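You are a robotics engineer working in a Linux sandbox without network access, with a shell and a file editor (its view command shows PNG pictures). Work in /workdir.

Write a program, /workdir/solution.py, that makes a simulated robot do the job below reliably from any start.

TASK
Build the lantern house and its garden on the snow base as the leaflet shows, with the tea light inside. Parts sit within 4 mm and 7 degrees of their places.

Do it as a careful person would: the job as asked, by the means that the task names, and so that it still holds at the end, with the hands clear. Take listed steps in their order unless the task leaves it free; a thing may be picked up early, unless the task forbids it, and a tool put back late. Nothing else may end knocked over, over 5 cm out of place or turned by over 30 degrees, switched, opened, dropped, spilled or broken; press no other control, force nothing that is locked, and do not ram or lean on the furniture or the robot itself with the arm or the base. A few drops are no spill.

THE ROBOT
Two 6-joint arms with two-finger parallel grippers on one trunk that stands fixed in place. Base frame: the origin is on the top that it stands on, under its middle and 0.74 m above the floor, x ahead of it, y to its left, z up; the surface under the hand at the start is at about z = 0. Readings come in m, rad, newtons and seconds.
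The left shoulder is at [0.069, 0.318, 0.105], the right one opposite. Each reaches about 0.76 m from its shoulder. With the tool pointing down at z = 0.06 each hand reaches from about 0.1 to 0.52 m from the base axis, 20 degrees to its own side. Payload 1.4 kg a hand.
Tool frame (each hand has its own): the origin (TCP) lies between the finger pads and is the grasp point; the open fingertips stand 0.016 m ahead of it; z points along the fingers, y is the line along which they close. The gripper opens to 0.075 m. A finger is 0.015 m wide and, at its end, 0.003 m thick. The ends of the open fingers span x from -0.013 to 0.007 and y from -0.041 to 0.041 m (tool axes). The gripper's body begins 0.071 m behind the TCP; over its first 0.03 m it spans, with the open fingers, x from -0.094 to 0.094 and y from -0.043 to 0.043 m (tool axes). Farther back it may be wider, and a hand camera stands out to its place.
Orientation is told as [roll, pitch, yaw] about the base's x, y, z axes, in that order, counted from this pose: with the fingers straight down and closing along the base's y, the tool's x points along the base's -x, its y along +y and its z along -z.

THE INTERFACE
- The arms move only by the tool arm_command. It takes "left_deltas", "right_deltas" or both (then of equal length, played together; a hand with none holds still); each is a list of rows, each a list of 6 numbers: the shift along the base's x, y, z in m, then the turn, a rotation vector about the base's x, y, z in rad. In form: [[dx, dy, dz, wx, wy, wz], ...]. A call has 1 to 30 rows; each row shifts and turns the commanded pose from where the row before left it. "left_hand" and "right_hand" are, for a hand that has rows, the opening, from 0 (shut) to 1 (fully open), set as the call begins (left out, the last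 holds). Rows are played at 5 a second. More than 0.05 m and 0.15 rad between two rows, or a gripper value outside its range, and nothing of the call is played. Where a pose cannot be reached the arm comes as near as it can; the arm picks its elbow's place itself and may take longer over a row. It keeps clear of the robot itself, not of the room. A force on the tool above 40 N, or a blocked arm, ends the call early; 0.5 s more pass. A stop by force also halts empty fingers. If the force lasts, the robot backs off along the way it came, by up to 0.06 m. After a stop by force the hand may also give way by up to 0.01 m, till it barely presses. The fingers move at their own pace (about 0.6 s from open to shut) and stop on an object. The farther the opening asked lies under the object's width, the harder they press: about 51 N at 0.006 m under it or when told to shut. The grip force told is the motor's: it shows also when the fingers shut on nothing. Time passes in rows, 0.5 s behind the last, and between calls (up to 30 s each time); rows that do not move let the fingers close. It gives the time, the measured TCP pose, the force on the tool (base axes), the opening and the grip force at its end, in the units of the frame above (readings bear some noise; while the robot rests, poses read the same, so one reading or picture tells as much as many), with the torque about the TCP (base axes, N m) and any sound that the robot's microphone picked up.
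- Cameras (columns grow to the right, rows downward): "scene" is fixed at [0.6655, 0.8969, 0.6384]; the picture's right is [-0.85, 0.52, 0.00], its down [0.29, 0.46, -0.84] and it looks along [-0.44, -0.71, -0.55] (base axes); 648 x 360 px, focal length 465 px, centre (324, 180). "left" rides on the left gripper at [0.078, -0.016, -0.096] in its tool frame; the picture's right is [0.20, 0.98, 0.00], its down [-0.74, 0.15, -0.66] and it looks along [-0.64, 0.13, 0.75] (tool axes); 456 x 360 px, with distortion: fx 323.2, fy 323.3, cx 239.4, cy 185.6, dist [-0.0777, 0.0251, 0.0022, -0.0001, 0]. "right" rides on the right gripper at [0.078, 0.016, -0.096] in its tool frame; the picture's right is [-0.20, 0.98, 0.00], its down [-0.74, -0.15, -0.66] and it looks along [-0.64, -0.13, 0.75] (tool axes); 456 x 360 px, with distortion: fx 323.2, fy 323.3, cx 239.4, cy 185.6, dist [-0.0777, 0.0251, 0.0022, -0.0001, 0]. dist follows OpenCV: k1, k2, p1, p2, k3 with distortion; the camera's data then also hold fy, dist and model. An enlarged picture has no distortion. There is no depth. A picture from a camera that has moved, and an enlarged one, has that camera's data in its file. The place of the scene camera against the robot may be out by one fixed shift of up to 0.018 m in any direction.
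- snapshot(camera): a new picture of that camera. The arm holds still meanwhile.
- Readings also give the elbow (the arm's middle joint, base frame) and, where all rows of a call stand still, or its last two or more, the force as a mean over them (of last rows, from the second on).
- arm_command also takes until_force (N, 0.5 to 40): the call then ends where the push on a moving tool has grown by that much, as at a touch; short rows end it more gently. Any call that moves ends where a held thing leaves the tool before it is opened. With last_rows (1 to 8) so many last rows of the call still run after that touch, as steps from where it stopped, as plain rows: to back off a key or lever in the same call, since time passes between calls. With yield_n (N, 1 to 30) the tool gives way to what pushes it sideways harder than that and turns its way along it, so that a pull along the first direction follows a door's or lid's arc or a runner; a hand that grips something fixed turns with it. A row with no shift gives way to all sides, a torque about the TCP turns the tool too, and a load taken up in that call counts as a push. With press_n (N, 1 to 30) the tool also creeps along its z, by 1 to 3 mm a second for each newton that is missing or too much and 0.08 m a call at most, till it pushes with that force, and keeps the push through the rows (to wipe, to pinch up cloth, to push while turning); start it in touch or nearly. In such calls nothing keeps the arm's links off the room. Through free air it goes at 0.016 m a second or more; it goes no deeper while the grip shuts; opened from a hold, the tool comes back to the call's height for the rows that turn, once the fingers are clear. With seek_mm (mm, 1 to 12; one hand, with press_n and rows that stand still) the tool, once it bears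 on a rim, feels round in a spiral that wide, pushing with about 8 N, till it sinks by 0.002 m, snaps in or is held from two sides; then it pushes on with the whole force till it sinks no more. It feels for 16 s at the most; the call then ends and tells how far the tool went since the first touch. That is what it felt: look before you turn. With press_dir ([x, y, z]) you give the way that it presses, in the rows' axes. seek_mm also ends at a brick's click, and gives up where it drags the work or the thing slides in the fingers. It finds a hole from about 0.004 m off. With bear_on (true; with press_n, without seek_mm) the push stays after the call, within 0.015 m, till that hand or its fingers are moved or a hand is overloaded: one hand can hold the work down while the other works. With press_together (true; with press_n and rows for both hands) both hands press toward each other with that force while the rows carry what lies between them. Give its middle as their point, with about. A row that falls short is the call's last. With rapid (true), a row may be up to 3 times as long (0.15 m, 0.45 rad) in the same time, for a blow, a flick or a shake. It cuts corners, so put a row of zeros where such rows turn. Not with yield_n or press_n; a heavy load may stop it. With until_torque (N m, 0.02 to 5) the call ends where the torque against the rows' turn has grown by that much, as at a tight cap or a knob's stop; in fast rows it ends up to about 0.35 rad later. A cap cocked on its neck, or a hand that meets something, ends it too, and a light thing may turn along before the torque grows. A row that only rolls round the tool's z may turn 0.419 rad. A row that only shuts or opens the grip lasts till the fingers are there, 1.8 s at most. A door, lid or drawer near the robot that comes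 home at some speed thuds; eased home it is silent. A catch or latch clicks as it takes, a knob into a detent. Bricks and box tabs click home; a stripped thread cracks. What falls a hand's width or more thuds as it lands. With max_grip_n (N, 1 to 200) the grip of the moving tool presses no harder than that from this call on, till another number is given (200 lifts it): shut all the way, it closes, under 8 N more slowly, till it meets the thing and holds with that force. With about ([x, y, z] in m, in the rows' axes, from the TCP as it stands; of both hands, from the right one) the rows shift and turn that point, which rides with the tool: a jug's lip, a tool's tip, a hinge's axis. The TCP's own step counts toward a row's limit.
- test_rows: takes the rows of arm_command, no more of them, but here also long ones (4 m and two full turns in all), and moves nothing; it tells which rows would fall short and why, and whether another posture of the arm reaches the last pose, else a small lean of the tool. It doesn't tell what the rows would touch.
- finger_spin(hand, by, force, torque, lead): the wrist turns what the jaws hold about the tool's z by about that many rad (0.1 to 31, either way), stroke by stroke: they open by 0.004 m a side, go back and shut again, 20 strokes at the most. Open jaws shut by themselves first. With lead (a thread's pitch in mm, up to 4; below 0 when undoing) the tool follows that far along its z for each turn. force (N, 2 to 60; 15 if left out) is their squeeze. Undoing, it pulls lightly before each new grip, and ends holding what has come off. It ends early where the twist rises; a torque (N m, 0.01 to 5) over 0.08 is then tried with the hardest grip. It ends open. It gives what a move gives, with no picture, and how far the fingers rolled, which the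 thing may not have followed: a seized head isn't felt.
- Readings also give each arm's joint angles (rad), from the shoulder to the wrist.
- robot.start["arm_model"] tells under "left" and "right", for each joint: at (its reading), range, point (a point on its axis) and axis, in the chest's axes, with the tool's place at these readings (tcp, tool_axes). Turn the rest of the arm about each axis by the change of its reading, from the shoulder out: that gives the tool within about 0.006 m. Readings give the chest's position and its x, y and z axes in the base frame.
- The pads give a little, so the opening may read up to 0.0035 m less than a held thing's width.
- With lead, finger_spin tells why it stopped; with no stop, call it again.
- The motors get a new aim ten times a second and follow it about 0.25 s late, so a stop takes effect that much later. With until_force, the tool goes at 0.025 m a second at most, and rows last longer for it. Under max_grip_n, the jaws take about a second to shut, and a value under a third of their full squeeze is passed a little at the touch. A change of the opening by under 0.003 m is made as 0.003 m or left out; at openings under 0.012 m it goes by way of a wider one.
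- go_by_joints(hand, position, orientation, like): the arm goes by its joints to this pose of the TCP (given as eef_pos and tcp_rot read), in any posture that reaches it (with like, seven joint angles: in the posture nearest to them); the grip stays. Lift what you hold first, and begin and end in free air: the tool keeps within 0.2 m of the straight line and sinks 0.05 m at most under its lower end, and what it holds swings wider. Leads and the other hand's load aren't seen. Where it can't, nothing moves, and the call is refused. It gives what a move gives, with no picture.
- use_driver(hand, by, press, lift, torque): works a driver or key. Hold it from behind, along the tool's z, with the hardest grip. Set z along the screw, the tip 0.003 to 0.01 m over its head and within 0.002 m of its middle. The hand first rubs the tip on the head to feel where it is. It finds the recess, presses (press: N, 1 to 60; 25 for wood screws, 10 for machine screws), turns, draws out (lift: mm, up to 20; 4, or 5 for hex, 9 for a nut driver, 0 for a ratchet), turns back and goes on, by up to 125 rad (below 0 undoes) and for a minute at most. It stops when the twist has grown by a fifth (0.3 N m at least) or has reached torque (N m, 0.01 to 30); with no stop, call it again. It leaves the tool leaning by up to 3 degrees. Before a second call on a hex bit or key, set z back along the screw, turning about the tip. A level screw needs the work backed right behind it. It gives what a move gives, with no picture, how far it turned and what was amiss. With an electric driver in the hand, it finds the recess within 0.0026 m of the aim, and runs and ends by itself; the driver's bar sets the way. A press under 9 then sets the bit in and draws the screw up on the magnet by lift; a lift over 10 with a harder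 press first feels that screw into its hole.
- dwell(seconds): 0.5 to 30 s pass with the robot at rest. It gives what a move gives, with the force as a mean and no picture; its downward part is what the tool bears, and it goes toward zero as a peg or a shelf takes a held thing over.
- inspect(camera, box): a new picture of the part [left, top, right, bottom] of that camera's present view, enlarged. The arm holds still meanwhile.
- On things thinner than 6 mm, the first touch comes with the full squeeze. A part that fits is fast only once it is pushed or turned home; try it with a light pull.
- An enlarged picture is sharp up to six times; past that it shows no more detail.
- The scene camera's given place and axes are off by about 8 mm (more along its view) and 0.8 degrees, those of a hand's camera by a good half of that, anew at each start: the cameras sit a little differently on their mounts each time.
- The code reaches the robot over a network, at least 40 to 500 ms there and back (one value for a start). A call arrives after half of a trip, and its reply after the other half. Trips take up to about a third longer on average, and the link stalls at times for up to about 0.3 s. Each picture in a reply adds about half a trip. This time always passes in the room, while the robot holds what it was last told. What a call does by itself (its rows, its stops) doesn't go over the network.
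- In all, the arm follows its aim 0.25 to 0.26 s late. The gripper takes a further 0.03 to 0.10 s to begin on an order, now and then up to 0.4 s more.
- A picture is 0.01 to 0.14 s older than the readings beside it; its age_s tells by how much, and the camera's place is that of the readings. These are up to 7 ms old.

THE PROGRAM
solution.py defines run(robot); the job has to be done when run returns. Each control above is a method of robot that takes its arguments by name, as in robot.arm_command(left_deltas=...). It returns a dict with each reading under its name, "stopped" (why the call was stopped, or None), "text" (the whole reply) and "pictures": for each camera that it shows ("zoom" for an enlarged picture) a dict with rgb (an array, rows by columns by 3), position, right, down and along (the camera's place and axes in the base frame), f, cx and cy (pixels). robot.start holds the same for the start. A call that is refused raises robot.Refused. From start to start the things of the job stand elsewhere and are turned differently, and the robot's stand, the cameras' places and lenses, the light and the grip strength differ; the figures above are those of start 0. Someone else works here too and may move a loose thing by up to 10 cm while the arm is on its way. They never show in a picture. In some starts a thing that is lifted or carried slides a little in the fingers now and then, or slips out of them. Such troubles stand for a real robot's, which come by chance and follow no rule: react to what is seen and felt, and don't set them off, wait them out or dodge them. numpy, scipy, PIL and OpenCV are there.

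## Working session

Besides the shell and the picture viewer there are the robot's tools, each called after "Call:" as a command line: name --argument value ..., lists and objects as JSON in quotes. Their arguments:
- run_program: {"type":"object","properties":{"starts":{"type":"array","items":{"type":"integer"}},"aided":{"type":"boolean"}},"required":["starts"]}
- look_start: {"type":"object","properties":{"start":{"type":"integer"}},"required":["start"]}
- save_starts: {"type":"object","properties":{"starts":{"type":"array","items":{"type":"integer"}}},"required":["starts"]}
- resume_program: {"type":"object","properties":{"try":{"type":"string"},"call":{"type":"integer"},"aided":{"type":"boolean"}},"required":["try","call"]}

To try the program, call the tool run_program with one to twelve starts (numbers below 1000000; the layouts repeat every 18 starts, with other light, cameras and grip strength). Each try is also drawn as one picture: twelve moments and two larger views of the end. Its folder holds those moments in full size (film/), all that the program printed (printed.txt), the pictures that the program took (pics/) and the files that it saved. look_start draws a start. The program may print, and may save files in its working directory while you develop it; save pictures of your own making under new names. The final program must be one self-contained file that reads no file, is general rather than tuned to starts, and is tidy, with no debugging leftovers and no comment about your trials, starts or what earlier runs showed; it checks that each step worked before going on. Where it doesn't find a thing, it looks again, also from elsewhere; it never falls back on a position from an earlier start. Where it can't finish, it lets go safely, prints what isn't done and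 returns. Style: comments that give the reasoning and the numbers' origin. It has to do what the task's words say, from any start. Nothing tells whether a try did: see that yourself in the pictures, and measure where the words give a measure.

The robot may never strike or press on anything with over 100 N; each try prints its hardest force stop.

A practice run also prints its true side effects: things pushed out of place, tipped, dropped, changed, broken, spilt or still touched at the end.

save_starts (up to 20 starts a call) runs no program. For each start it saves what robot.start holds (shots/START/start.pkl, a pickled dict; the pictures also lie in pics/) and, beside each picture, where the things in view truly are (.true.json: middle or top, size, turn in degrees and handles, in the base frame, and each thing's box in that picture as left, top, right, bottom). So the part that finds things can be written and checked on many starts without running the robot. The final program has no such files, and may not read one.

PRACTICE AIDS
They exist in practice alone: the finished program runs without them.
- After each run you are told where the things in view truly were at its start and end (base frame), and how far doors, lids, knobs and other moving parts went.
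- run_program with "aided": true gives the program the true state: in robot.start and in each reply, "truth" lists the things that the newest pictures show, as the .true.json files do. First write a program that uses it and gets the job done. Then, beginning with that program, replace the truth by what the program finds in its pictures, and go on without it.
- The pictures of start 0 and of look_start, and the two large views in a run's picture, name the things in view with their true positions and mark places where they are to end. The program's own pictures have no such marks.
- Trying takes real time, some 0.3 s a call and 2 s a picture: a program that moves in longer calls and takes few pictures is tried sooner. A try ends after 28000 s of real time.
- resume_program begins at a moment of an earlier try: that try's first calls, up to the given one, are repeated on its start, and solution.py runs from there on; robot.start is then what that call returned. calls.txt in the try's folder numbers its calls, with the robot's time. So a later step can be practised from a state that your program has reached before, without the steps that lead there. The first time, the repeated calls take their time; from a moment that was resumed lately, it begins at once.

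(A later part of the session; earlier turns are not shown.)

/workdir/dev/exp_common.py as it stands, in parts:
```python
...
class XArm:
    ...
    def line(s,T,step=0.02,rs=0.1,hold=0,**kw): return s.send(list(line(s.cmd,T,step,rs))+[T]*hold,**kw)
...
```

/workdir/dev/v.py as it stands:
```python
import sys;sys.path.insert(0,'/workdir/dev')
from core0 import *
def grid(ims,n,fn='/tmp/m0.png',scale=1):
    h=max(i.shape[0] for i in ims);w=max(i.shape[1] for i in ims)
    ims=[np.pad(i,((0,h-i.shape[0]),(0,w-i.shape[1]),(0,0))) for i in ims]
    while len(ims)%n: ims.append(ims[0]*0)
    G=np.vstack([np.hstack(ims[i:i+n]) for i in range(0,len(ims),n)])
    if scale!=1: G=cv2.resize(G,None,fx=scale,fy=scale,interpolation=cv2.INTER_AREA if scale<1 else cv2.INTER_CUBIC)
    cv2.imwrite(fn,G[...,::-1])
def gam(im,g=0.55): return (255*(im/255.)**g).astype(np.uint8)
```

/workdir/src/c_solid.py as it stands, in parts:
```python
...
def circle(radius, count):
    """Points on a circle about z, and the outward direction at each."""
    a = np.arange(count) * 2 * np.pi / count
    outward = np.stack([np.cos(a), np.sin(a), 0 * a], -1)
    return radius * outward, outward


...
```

```bash
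cd /workdir && cat dev/xlib.py dev/e4.py dev/a4.py dev/a7.py; ls shots/0 shots/0/pics; python -c "
import json
d=json.load(open('shots/0/pics/000_scene.true.json'))
print(json.dumps(d)[:3500])"
```

```text
import sys
for f in ('src/a_geom.py','src/b_kin.py','src/c_solid.py','dev/exp_common.py'): exec(open('/workdir/'+f).read())
sys.path.insert(0,'/workdir/dev')
from v import grid,gam
from scipy.ndimage import map_coordinates
def base_curves(sp=0.003,hole=4.5,sl=(51,6),well=19.6):
    P=[];N=[];K=[]
    def rect(cx,cy,w,h,sgn,k):
        c=np.array(rectangle(cx-w/2,cx+w/2,cy-h/2,cy+h/2))*MM
        p,d=along(c,sp if sgn<0 else sp*3,centred=True)
        P.append(np.c_[p,np.full(len(p),0.02)]);N.append(sgn*np.c_[d[:,1],-d[:,0],0*d[:,0]]);K.append(np.full(len(p),k))
    rect(0,0,260,170,1,0)
    for c in[(-5,57),(-5,-27),(-78,-66)]: rect(*c,*sl,-1,1)
    for c in[(-47.5,15),(37.5,15)]: rect(*c,*sl[::-1],-1,1)
    rect(-5,-57.5,28,51,-1,3)
    for (x,y,r) in[(95,50,hole),(-98,45,hole),(-98,-18,hole),(92,-40,hole),(-5,15,well)]:
        p,n=circle(r*MM,16 if r<10 else 40);P.append(p+[x*MM,y*MM,0.02]);N.append(-n);K.append(np.full(len(p),2 if r<10 else 4))
    return np.vstack(P),np.vstack(N),np.concatenate(K)
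def projc(p,X):
    q=dict(p);q.update(position=np.zeros(3),right=EX,down=EY,along=EZ);return proj(q,X)
def samp(img,uv): return cv2.remap(img,uv[...,0].astype(np.float32),uv[...,1].astype(np.float32),cv2.INTER_LINEAR,borderMode=cv2.BORDER_REPLICATE)
def normals2(p,T,P,N):
    uv=projc(p,apply(T,P));t=unit(projc(p,apply(T,P+1e-4*np.cross(N,EZ)))-uv);n=np.c_[t[:,1],-t[:,0]]
    n*=np.sign(((projc(p,apply(T,P+1e-4*N))-uv)*n).sum(1))[:,None]
    return uv,n
def fit_base(p,T,coarse=True,cur=None,off=0.0):
    P,N,K=cur or base_curves()
    g=p['rgb'].min(2).astype(np.float32);H,W=g.shape
    if coarse:
        gs=cv2.GaussianBlur(cv2.resize(g,None,fx=.5,fy=.5,interpolation=cv2.INTER_AREA),(0,0),1.0)
        gx,gy=[cv2.Sobel(gs,cv2.CV_32F,*d)/8 for d in((1,0),(0,1))];m=np.hypot(gx,gy)+3;gx/=m;gy/=m
        gx,gy=[np.pad(a,200) for a in(gx,gy)];best=(-1e9,)
        for a in np.arange(-9,10,1.5)*DEG:
          for dz in(-0.015,0,0.015):
            T2=shift(z=dz)@T@turn(2,a);uv,n=normals2(p,T2,P,N);u=np.round(uv/2-.25).astype(int)+200;S=0;r=28
            for (x,y),nn in zip(u[::2],n[::2]):
                if r<=x<gx.shape[1]-r and r<=y<gx.shape[0]-r: S=S-nn[0]*gx[y-r:y+r,x-r:x+r]-nn[1]*gy[y-r:y+r,x-r:x+r]
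            j=np.unravel_index(S.argmax(),S.shape)
            if S[j]>best[0]: best=(S[j],T2,(np.array(j[::-1])-r)*2)
        T=best[1];uv=projc(p,apply(T,P))+best[2]
        T=gn(p,T,P,np.tile([[1.,0]],(len(P),1)),uv,np.ones(len(P)),both=True)
    for R in (8,6,4,3,2,2):
        uv,n=normals2(p,T,P,N);k=np.arange(-R-1,R+1.01,0.5)
        pr=samp(g,uv[:,None]+k[None,:,None]*n[:,None]);d=pr[:,:-2]-pr[:,2:]
        d=cv2.GaussianBlur(d,(5,1),1.0)
        j=(d*np.exp(-0.3*(k[1:-1]/R)**2))[:,1:-1].argmax(1)+1;i=np.arange(len(j));a,b,c=d[i,j-1],d[i,j],d[i,j+1]
        s=k[j+1]+0.25*np.clip((a-c)/np.minimum(a-2*b+c,-1e-6),-2,2)
        w=(b>8)&(uv[:,0]>3)&(uv[:,0]<W-4)&(uv[:,1]>3)&(uv[:,1]<H-4)&(samp(g,(uv+(s[:,None]-2)*n)[None])[0]>0.6*np.percentile(pr.max(1),70))
        tg=uv+(s[:,None]-off)*n
        T=gn(p,T,P,n,tg,w*1.0,c=max(R/3,0.6))
    res=((tg-projc(p,apply(T,P)))*n).sum(1)
    return T,res,w,K
def gn(p,T,P,n,tg,w,c=1.0,both=False):
    for it in range(6):
        X=apply(T,P);uv=projc(p,X);ctr=place_of(T)
        J=[]
        for k in range(6):
            e=np.zeros(6);e[k]=1e-6;J.append((projc(p,apply(stepped(T,e),P))-uv)/1e-6)
        J=np.stack(J,-1)
        if both: A=J.reshape(-1,6);r=(tg-uv).ravel();ww=np.ones(len(r))
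        else: A=(J*n[:,:,None]).sum(1);r=((tg-uv)*n).sum(1);ww=w/(1+(r/c)**2)**2
        T=stepped(T,np.linalg.solve((A.T*ww)@A+np.diag([1e2]*3+[10]*3),(A.T*ww)@r))
    return T
def run(robot):
    tr=leaf_for(robot.start['truth'])
    obs=[(Body(b),T,m) for b,T,m in truth_boxes(tr)]+POLE
    out=[]
    arms={h:XArm(robot,h,obs) for h in HANDS}
    for h,A in arms.items():
        A.line(stepped(A.cmd,[-0.02,0,0.03,0,-0.15,0]),**{h+'_hand':0});A.gap=0.0;A.home=A.cmd
    part=int(robot.start['right_eef_pos'][1]<-0.55)
    cur=None
    names=['battery tea light','orange chimney','tall fir tree','small fir tree','wooden snowman','black top hat'] if part else ['star post','grey roof','red door gable','white back gable','picket fence','side wall']
    for x in tr:
        if x['name'] not in names: continue
        P=np.array(x['centre']);done=[]
        for elev,dist in[(12,0.17),(35,0.17),(35,0.17),(80,0.19)]:
            dist=dist+max(x['size'])*0.5
            for e in(elev,elev+6,elev+12,elev+20):
                best=None
                for h,A in arms.items():
                    T,q=A.view_poses(P,dist,min(e,90),off=17,margin=0.03)
                    if not len(T):continue
                    C=place_of(T@A.mount);d=unit(C-P)
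                    rays=P+np.linspace(0.2,1,12)[None,:,None]*(C-P)[:,None]
                    oth=[o for o,y in zip(obs,tr) if y is not x and 'block' not in y['name']]
                    sc=np.minimum(clearance(rays,np.zeros(12),oth),0.02)*100-0.1*norm(q-inverse(h,A.cmd)[0])-(0.3 if cur and cur!=h else 0)
                    if not part: sc+=np.abs(d@[-np.sin(x['yaw']*DEG),np.cos(x['yaw']*DEG),0])*(1.5 if x['name']!='grey roof' else -1.5)
                    for dd in done: sc-=1.5*(d[:,:2]@dd[:2])
                    i=sc.argmax()
                    if best is None or sc[i]>best[0]:best=(sc[i],h,T[i],d[i])
                if best:break
            if not best: print('none',x['name'],elev);continue
            _,h,T,d=best;done.append(d)
            if cur and cur!=h: arms[cur].goto(arms[cur].home)
            cur=h;A=arms[h]
            if A.goto(T,hold=2) is None: continue
            p=robot.snapshot(camera=h)['pictures'][h]
            c=proj(p,P);r=max(x['size'])*0.55*p['f']/dist+24
            z=robot.inspect(camera=h,box=[int(max(0,c[0]-r)),int(max(0,c[1]-r)),int(min(456,c[0]+r)),int(min(360,c[1]+r))])['pictures']['zoom']
            out.append(dict(x=x,h=h,p=p,z=z,e=e))
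    pickle.dump(out,open('out.pkl','wb'))
from xlib import *
from scipy.optimize import least_squares
B,out=pickle.load(open('/tmp/006_start15.pkl','rb'))
def torques(h,q):
    fr=link_frames(h,q);s=-SIDE[h]
    up,fo,wr,to=fr
    ms=[(1.5,apply(up,np.array([[0,0,0.13]]))[0]),(1.0,apply(fo,np.array([[0.12,0,0.055]]))[0]),(0.47,apply(wr,np.array([[0,0,0.03]]))[0]),(0.4,apply(to,np.array([[-0.044,0,-0.166]]))[0]),(0.6,apply(to,np.array([[-0.04,0,-0.1]]))[0])]
    j4=apply(fo,np.array([[0.245,0,0.06]]))[0]
    ax=[(None,None,0),(place_of(up),up[:3,1],0),(place_of(fo),up[:3,1],1),(j4,up[:3,1],2),(place_of(wr),-s*wr[:3,0],3),(place_of(wr),s*to[:3,2],4)]
    return np.array([0 if p is None else sum(np.cross(c-p,[0,0,-9.81*m])@a for m,c in ms[k:]) for p,a,k in ax])
for h in HANDS:
    O=[o for o in out if o['h']==h];prev=None
    for o in O:
        o['Tr']=read_T(o['r'],h);o['q']=inverse(h,o['Tr'])[0];o['tau']=torques(h,o['q']);o['qc']=inverse(h,o['cmd'])[0]
        o['dir']=np.sign(o['q']-prev) if prev is not None else 0*o['q'];prev=o['q']
    M0=np.array([inv(o['Tr'])@cam_T(o['p']) for o in O]);print('mount spread',place_of(M0).mean(0),place_of(M0).std(0)*1e3,step_between(M0[0],M0).std(0)[3:]*57.3)
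    M0=stepped(M0[0],step_between(M0[0],M0).mean(0))
    big=[o for o in O if o['kind']=='big' and o['n']>250]
    def model(x,o):
        dq=x[:6]+x[15:21]*o['tau']+x[21:27]*o['dir']+x[27:33]*np.tanh(o['tau']/0.05)
        return forward(h,o['q']+dq)@M0@stepped(np.eye(4),x[6:12]), B@standing(x[12],x[13],0,x[14])
    def err(x,o):
        C,Bb=model(x,o);Tm=inv(C)@Bb
        return step_between(inv(Bb)@C@shift(z=0.14),inv(o['Tcb'])@shift(z=0.14))*[1e3,1e3,1e3,57.3,57.3,57.3]
    for name,use in [('off',[]),('sag',[0]),('sag+dir',[0,1]),('sag+sign',[0,2]),('all',[0,1,2])]:
        pri=np.r_[[0.05]*6,[0.004]*3,[0.02]*3,0.0005,0.0005,0.005,[0.02 if 0 in use else 1e-7]*6,[0.01 if 1 in use else 1e-7]*6,[0.01 if 2 in use else 1e-7]*6]
        f=lambda y:np.r_[np.concatenate([err(y*pri,o)/[.5,.5,.5,.15,.15,.15] for o in big]),y]
        x=least_squares(f,np.zeros(33),max_nfev=8).x*pri
        E=np.array([err(x,o) for o in big])
        print(h,name,'rms',E.std(0).round(2),'\n   off',(x[:6]*57.3).round(2),'mount',(x[6:9]*1e3).round(1),(x[9:12]*57.3).round(2),'\n   sag',(x[15:21]*57.3).round(2),'dir',(x[21:27]*57.3).round(2),'sign',(x[27:]*57.3).round(2))
    print('cmd-read joints (mrad) rms',np.array([o['q']-o['qc'] for o in big]).std(0)*1e3,np.array([o['q']-o['qc'] for o in big]).mean(0)*1e3)
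    S=[o for o in O if o['k']==8];o0=S[0]
    for o in S:
        C,Bb=model(x,o0);tt=lambda o:Bb@inv(o['Tcb'])@inv(M0)
        if h=='left':print((step_between(o0['cmd'],o['cmd'])[:3]*1e3).round(1),(step_between(o0['Tr'],o['Tr'])[:3]*1e3).round(1),(step_between(tt(o0),tt(o))[:3]*1e3).round(2),((o['q']-o['qc'])*1e3).round(0),o['r'][h+'_wrist_force'])
from xlib import *
def rect_view(o,h,w,res,face=None):
    z=o['z'];x=o['x'];P=np.array(x['centre']);P[2]=0
    d=P-z['position'];d[2]=0;d=unit(d);r=np.cross(d,EZ)
    if face is not None: r=np.array([np.cos(x['yaw']*DEG+face),np.sin(x['yaw']*DEG+face),0])
    u,v=np.meshgrid(np.arange(-w,w,res),np.arange(h,-0.02,-res))
    uv=proj(z,P+u[...,None]*r+v[...,None]*EZ).astype(np.float32)
    return gam(cv2.remap(z['rgb'],uv[...,0],uv[...,1],cv2.INTER_CUBIC),0.7).copy()
a=pickle.load(open('../runs/007_start8/out.pkl','rb'));b=pickle.load(open('../runs/007_start14/out.pkl','rb'))
grid([rect_view(a[0],0.06,0.035,0.00013),rect_view(a[4],0.06,0.035,0.00013),rect_view(a[19],0.04,0.035,0.00013),rect_view(a[8],0.13,0.06,0.00024),rect_view(a[15],0.095,0.05,0.00019),rect_view(a[12],0.095,0.05,0.00019)],3)
grid([rect_view(b[16],0.07,0.06,0.00018,0),rect_view(b[24],0.135,0.06,0.00024,0),gam(cv2.resize(b[20]['z']['rgb'],None,fx=1.5,fy=1.5),0.35)[::-1,::-1],gam(cv2.resize(b[23]['z']['rgb'],None,fx=1.5,fy=1.5),0.7)],2,'/tmp/m1.png')
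shots/0:
pics
start.pkl

shots/0/pics:
000_left.json
000_left.png
000_left.true.json
000_right.json
000_right.png
000_right.true.json
000_scene.json
000_scene.png
000_scene.true.json
{"time_s": 0.0, "things": [{"name": "snow base", "centre": [0.28, 0.32, 0.01], "size": [0.26, 0.17, 0.02], "yaw": 131.0, "tilt": 0, "foot_top_z": [0.0, 0.02], "box": [259, 210, 410, 301]}, {"name": "battery tea light", "centre": [0.142, 0.146, 0.019], "size": [0.038, 0.038, 0.038], "yaw": 175.0, "tilt": 0, "foot_top_z": [0.0, 0.038], "box": [338, 178, 354, 196]}, {"name": "red door gable", "centre": [0.491, 0.376, 0.066], "size": [0.09, 0.005, 0.12], "yaw": -129.0, "tilt": 0, "foot_top_z": [0.007, 0.126], "box": [239, 265, 259, 335]}, {"name": "white back gable", "centre": [0.533, 0.341, 0.066], "size": [0.09, 0.005, 0.12], "yaw": -129.0, "tilt": 0, "foot_top_z": [0.007, 0.126], "box": [204, 262, 229, 331]}, {"name": "side wall", "centre": [0.406, 0.445, 0.043], "size": [0.078, 0.005, 0.072], "yaw": -129.0, "tilt": 0, "foot_top_z": [0.007, 0.079], "box": [310, 276, 320, 339]}, {"name": "side wall", "centre": [0.448, 0.411, 0.043], "size": [0.078, 0.005, 0.072], "yaw": -129.0, "tilt": 0, "foot_top_z": [0.007, 0.079], "box": [275, 273, 289, 335]}, {"name": "picket fence", "centre": [0.363, 0.48, 0.029], "size": [0.072, 0.005, 0.045], "yaw": -129.0, "tilt": 0, "foot_top_z": [0.007, 0.051], "box": [345, 295, 352, 342]}, {"name": "grey roof", "centre": [0.467, 0.18, 0.04], "size": [0.12, 0.11, 0.079], "yaw": -132.0, "tilt": 0, "foot_top_z": [0.0, 0.079], "box": [185, 212, 257, 271]}, {"name": "orange chimney", "centre": [0.033, 0.16, 0.021], "size": [0.021, 0.021, 0.042], "yaw": -120.0, "tilt": 0, "foot_top_z": [0.0, 0.043], "box": [383, 164, 392, 182]}, {"name": "tall fir tree", "centre": [0.245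, -0.149, 0.055], "size": [0.044, 0.044, 0.11], "yaw": 54.0, "tilt": 0, "foot_top_z": [0.0, 0.11], "box": [246, 113, 262, 147]}, {"name": "small fir tree", "centre": [0.059, 0.104, 0.038], "size": [0.033, 0.033, 0.075], "yaw": 54.0, "tilt": 0, "foot_top_z": [0.0, 0.075], "box": [358, 147, 371, 174]}, {"name": "wooden snowman", "centre": [0.299, 0.042, 0.038], "size": [0.036, 0.036, 0.076], "yaw": 123.0, "tilt": 0, "foot_top_z": [0.0, 0.076], "box": [259, 162, 274, 190]}, {"name": "star post", "centre": [0.196, -0.056, 0.063], "size": [0.034, 0.009, 0.113], "yaw": -133.0, "tilt": 0, "foot_top_z": [0.006, 0.119], "box": [281, 119, 288, 156]}, {"name": "black top hat", "centre": [0.259, 0.14, 0.009], "size": [0.027, 0.027, 0.018], "yaw": -68.0, "tilt": 0, "foot_top_z": [0.0, 0.018], "box": [296, 197, 308, 209]}, {"name": "garden block", "centre": [0.22, -0.03, 0.008], "size": [0.115, 0.21, 0.016], "yaw": -133.0, "tilt": 0, "foot_top_z": [0.0, 0.016], "box": [236, 147, 327, 184]}, {"name": "lantern house leaflet", "centre": [0.556, -0.004, 0.133], "size": [0.42, 0.193, 0.265], "yaw": -135.0, "tilt": 0, "foot_top_z": [0.0, 0.265], "box": [19, 65, 231, 291]}]}
```

View /workdir/start0/pics/000_scene.png

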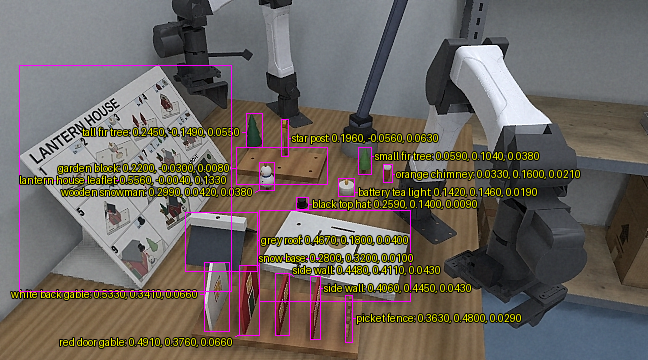

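```bash
cd /workdir && cat dev/v.py && cat > dev/layouts.py <<'EOF'
import json,glob,pickle,numpy as np
def layout(s):
    things=[]
    for f in sorted(glob.glob(f'/workdir/shots/{s}/pics/*.true.json')):
        for t in json.load(open(f))['things']:
            if not any(t['name']==u['name'] and np.allclose(t['centre'],u['centre'],atol=2e-3) for u in things): things.append(t)
    return things
if __name__=='__main__':
    allnames=['snow base','battery tea light','red door gable','white back gable','side wall','picket fence','grey roof','orange chimney','tall fir tree','small fir tree','wooden snowman','star post','black top hat','garden block','wall block','lantern house leaflet']
    for s in range(18):
        L=layout(s);n=[t['name'] for t in L]
        print(s,len(L),'missing',[a for a in allnames if a not in n],'extra',[a for a in n if a not in allnames], n.count('side wall'))
EOF
python dev/layouts.py
```

```text
import sys;sys.path.insert(0,'/workdir/dev')
from core0 import *
def grid(ims,n,fn='/tmp/m0.png',scale=1):
    h=max(i.shape[0] for i in ims);w=max(i.shape[1] for i in ims)
    ims=[np.pad(i,((0,h-i.shape[0]),(0,w-i.shape[1]),(0,0))) for i in ims]
    while len(ims)%n: ims.append(ims[0]*0)
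    G=np.vstack([np.hstack(ims[i:i+n]) for i in range(0,len(ims),n)])
    if scale!=1: G=cv2.resize(G,None,fx=scale,fy=scale,interpolation=cv2.INTER_AREA if scale<1 else cv2.INTER_CUBIC)
    cv2.imwrite(fn,G[...,::-1])
def gam(im,g=0.55): return (255*(im/255.)**g).astype(np.uint8)
0 16 missing ['wall block'] extra [] 2
1 16 missing ['lantern house leaflet'] extra [] 2
2 16 missing ['wall block'] extra [] 2
3 16 missing ['lantern house leaflet'] extra [] 2
4 16 missing ['lantern house leaflet'] extra [] 2
5 16 missing ['wall block'] extra [] 2
6 16 missing ['lantern house leaflet'] extra [] 2
7 16 missing ['wall block'] extra [] 2
8 16 missing ['lantern house leaflet'] extra [] 2
9 16 missing ['lantern house leaflet'] extra [] 2
10 16 missing ['lantern house leaflet'] extra [] 2
11 16 missing ['wall block'] extra [] 2
12 16 missing ['lantern house leaflet'] extra [] 2
13 16 missing ['lantern house leaflet'] extra [] 2
14 16 missing ['small fir tree'] extra [] 2
15 16 missing ['lantern house leaflet'] extra [] 2
16 14 missing ['picket fence', 'orange chimney', 'wooden snowman'] extra [] 2
17 16 missing ['lantern house leaflet'] extra [] 2
```

```bash
cd /workdir && cat > dev/draw_layouts.py <<'EOF'
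import sys;sys.path.insert(0,'/workdir/dev')
from layouts import *
import cv2
from v import grid
COL={'snow base':(200,200,200),'battery tea light':(255,200,0),'red door gable':(255,0,0),'white back gable':(255,255,255),'side wall':(255,120,120),'picket fence':(200,160,90),'grey roof':(120,130,150),'orange chimney':(255,130,0),'tall fir tree':(0,140,60),'small fir tree':(100,255,100),'wooden snowman':(120,200,255),'star post':(255,255,0),'black top hat':(200,0,200),'garden block':(120,80,40),'wall block':(120,80,40),'lantern house leaflet':(80,80,200)}
def draw(L,s,S=330):
    im=np.zeros((int(0.95*S),int(1.6*S),3),np.uint8)
    px=lambda p:(int((0.8-p[1])*S),int((0.8-p[0])*S))
    for y in(0.3,-0.3):
        cv2.circle(im,px((0.06,y)),5,(255,255,255),-1)
        for r in(0.17,0.47,0.58):cv2.circle(im,px((0.06,y)),int(r*S),(60,60,60),1)
    cv2.circle(im,px((0,0)),int(.047*S),(100,100,255),1)
    for t in sorted(L,key=lambda t:t['centre'][2]):
        c=np.array(t['centre'][:2]);a=np.radians(t['yaw']);u=np.array([np.cos(a),np.sin(a)]);v=np.array([-u[1],u[0]]);sx,sy=np.array(t['size'][:2])/2
        P=np.array([px(c+i*sx*u+j*sy*v) for i,j in((1,1),(1,-1),(-1,-1),(-1,1))])
        (cv2.fillPoly(im,[P],COL[t['name']]) if sx<0.05 else cv2.polylines(im,[P],True,COL[t['name']],1))
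        if t['name']=='snow base': cv2.line(im,px(c),px(c-0.085*v),(200,200,200),2)
    cv2.putText(im,str(s),(5,20),0,0.7,(255,255,255),2)
    return im
if __name__=='__main__':
    grid([draw(layout(s),s) for s in range(9)],3,'/tmp/m0.png');grid([draw(layout(s),s) for s in range(9,18)],3,'/tmp/m1.png')
EOF
python dev/draw_layouts.py
```

```text
(no output)
```

View /tmp/m0.png

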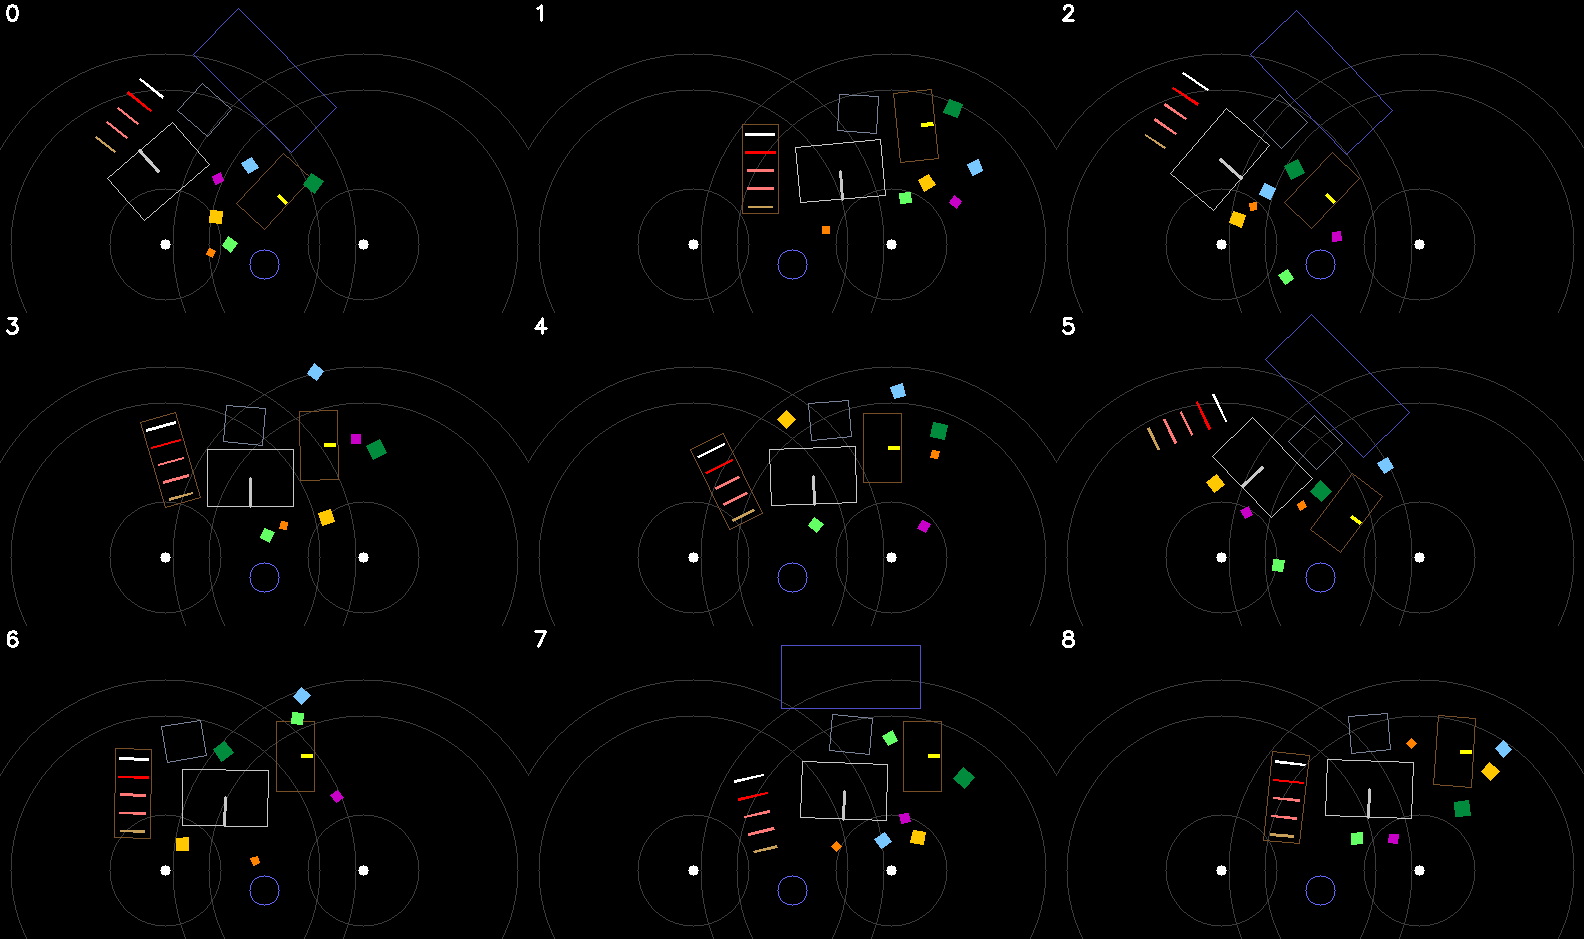

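View /tmp/m1.png

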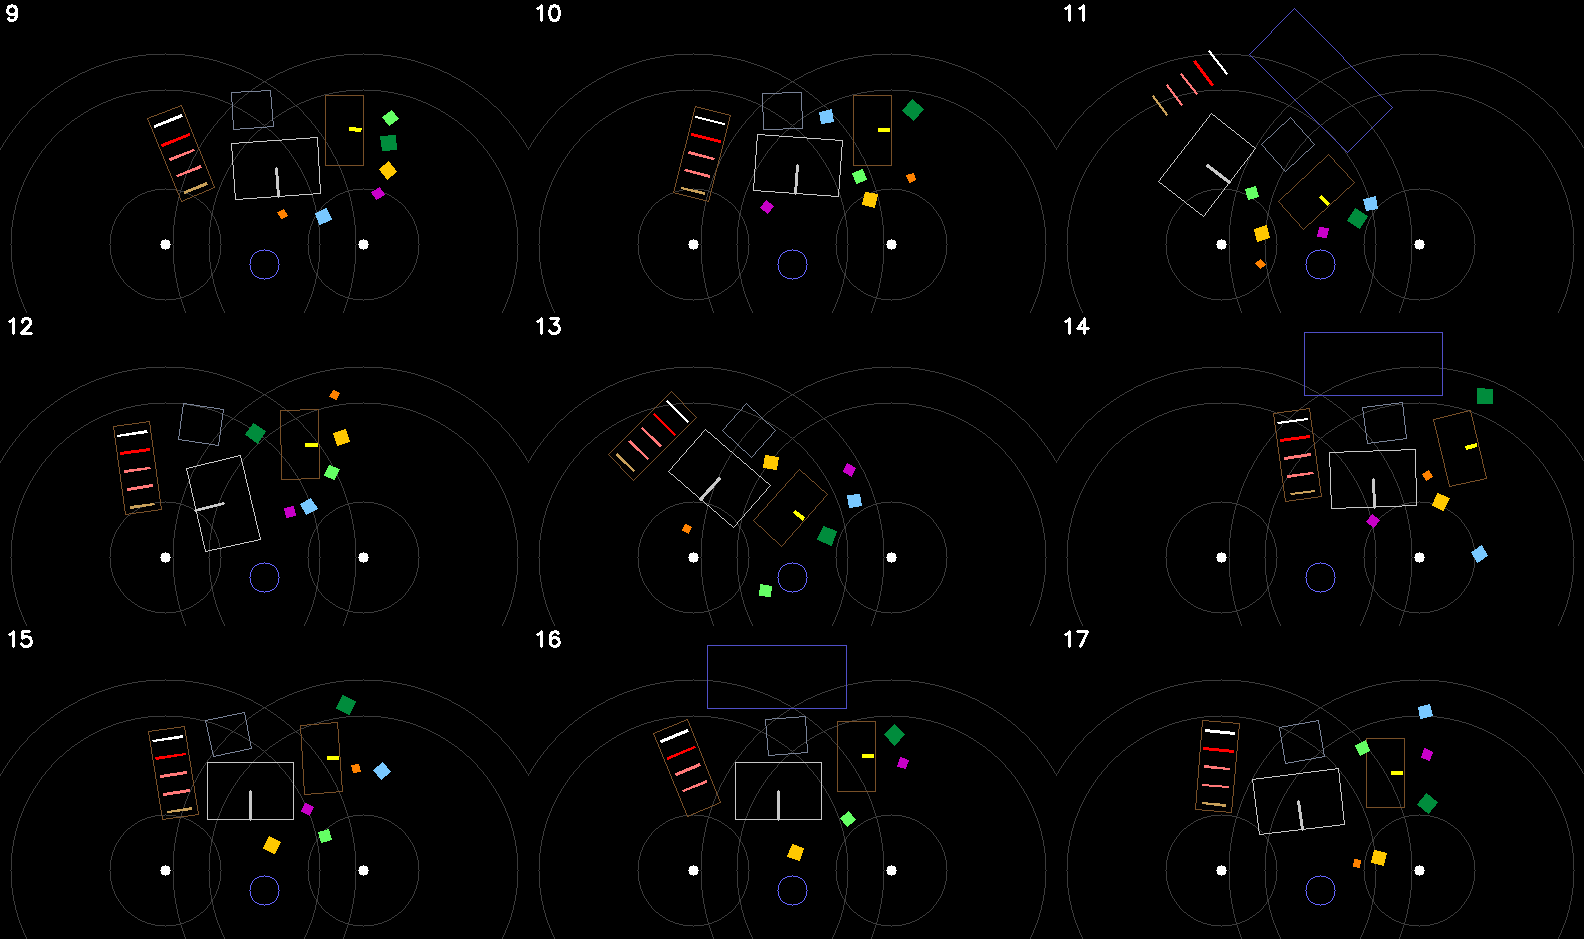

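```bash
cd /workdir/dev && python -c "
from v import *
import pickle
S=[pickle.load(open(f'../shots/{s}/start.pkl','rb')) for s in range(18)]
grid([s['pictures']['scene']['rgb'] for s in S],3,'/tmp/m0.png',0.8)
"
```

```text
(no output)
```

View /tmp/m0.png

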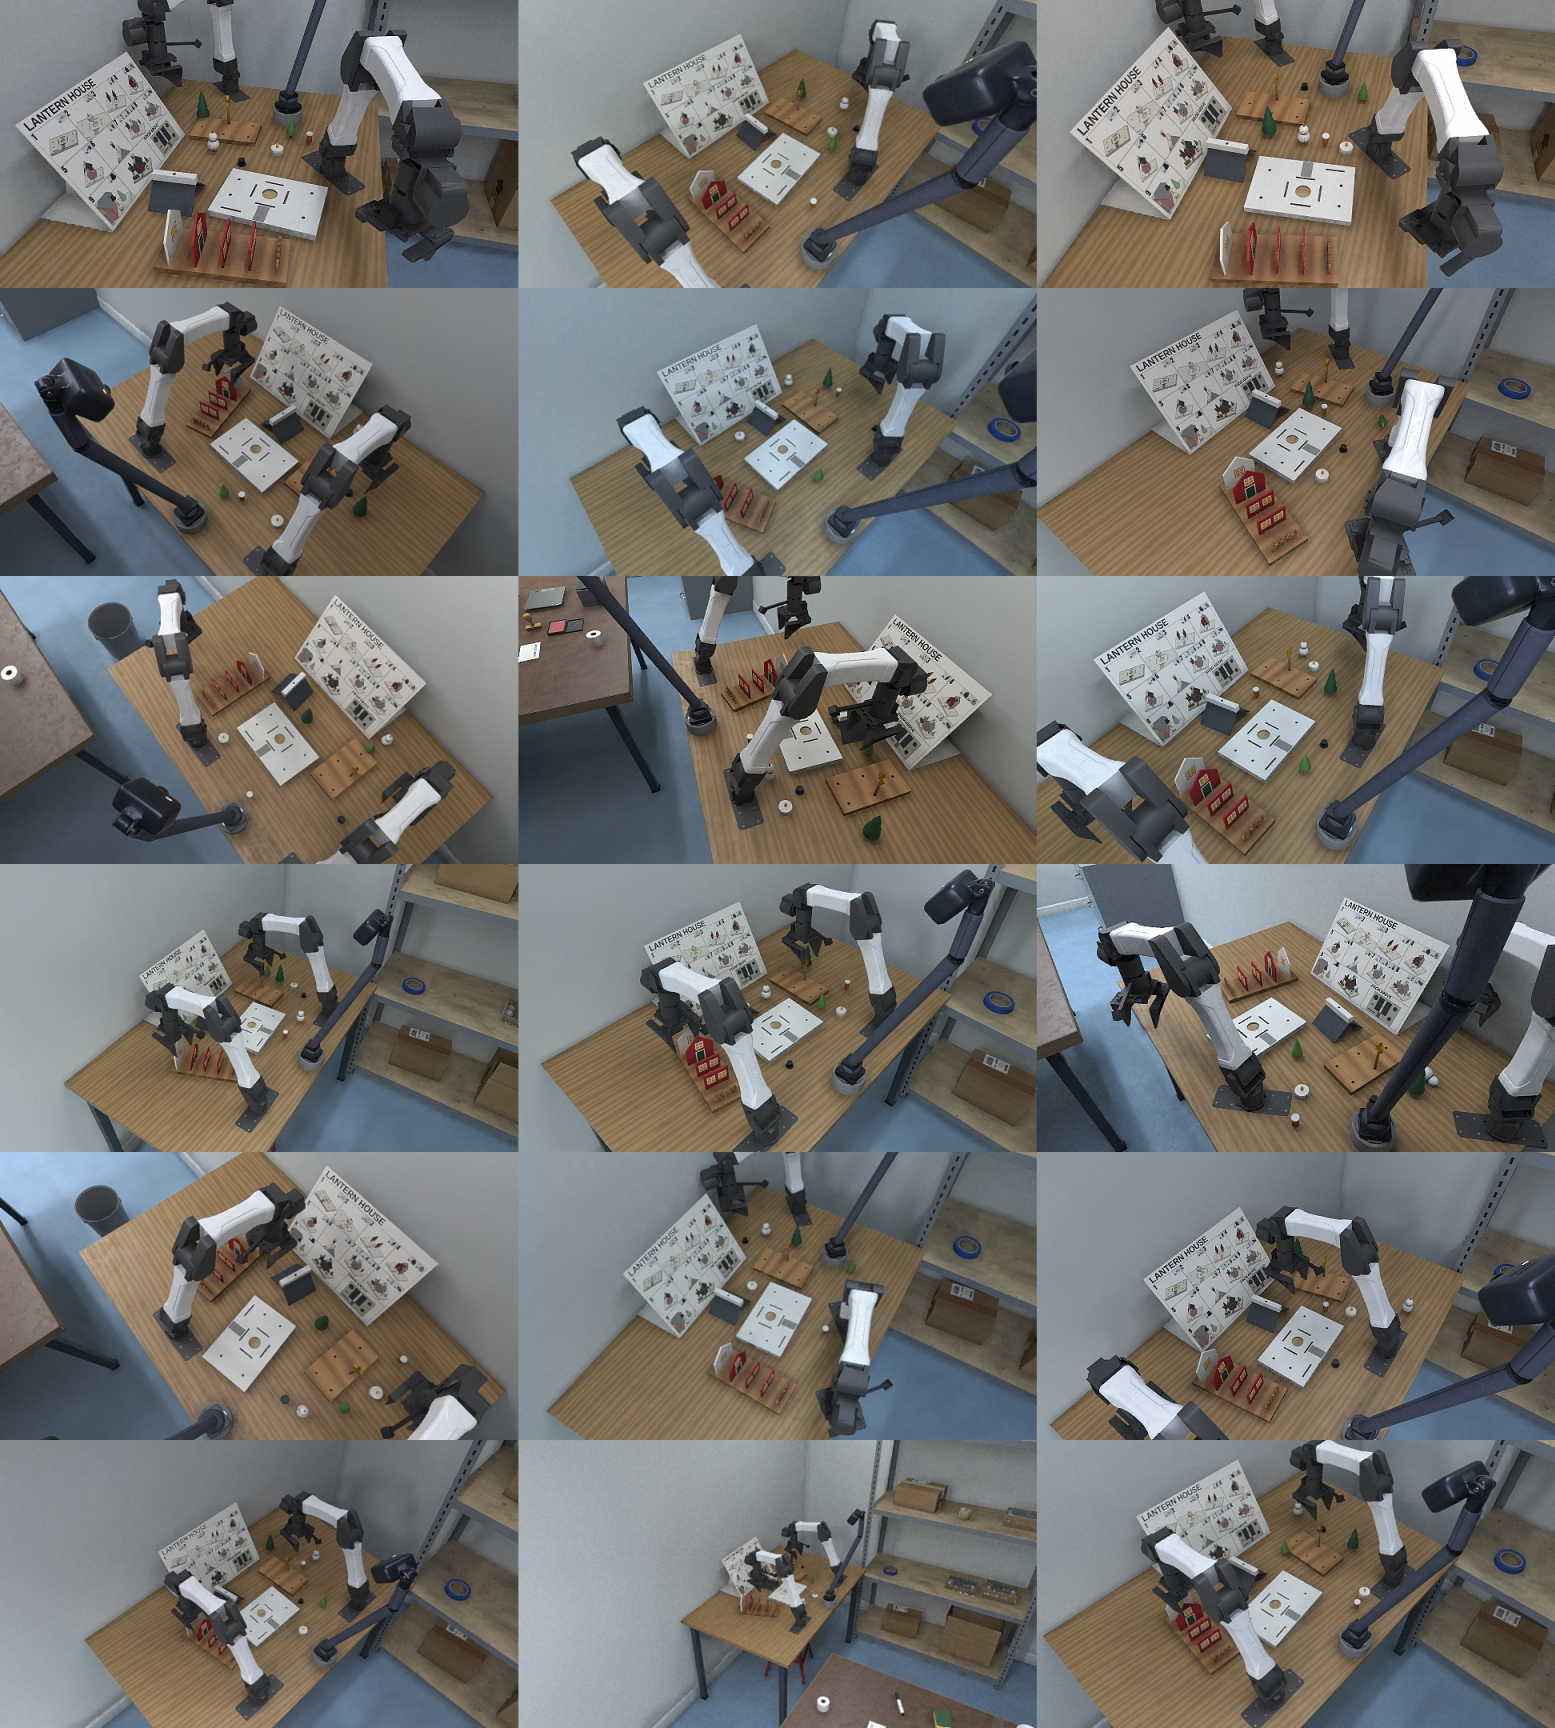

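```bash
cd /workdir/dev && python -c "
from xlib import *
a=pickle.load(open('../runs/007_start8/out.pkl','rb'));b=pickle.load(open('../runs/007_start14/out.pkl','rb'))
grid([gam(a[i]['z']['rgb'],0.8) for i in (0,1,3,4,5,7,8,9,11,12,13,14,15,16,17,18,19,20,21)],4,'/tmp/m0.png',0.9)
grid([gam(b[i]['z']['rgb'],0.8) for i in (0,1,3,4,5,8,9,11,16,17,18,19,20,21,22,23,24,25,26,27)],4,'/tmp/m1.png',0.9)
"
```

```text
(no output)
```

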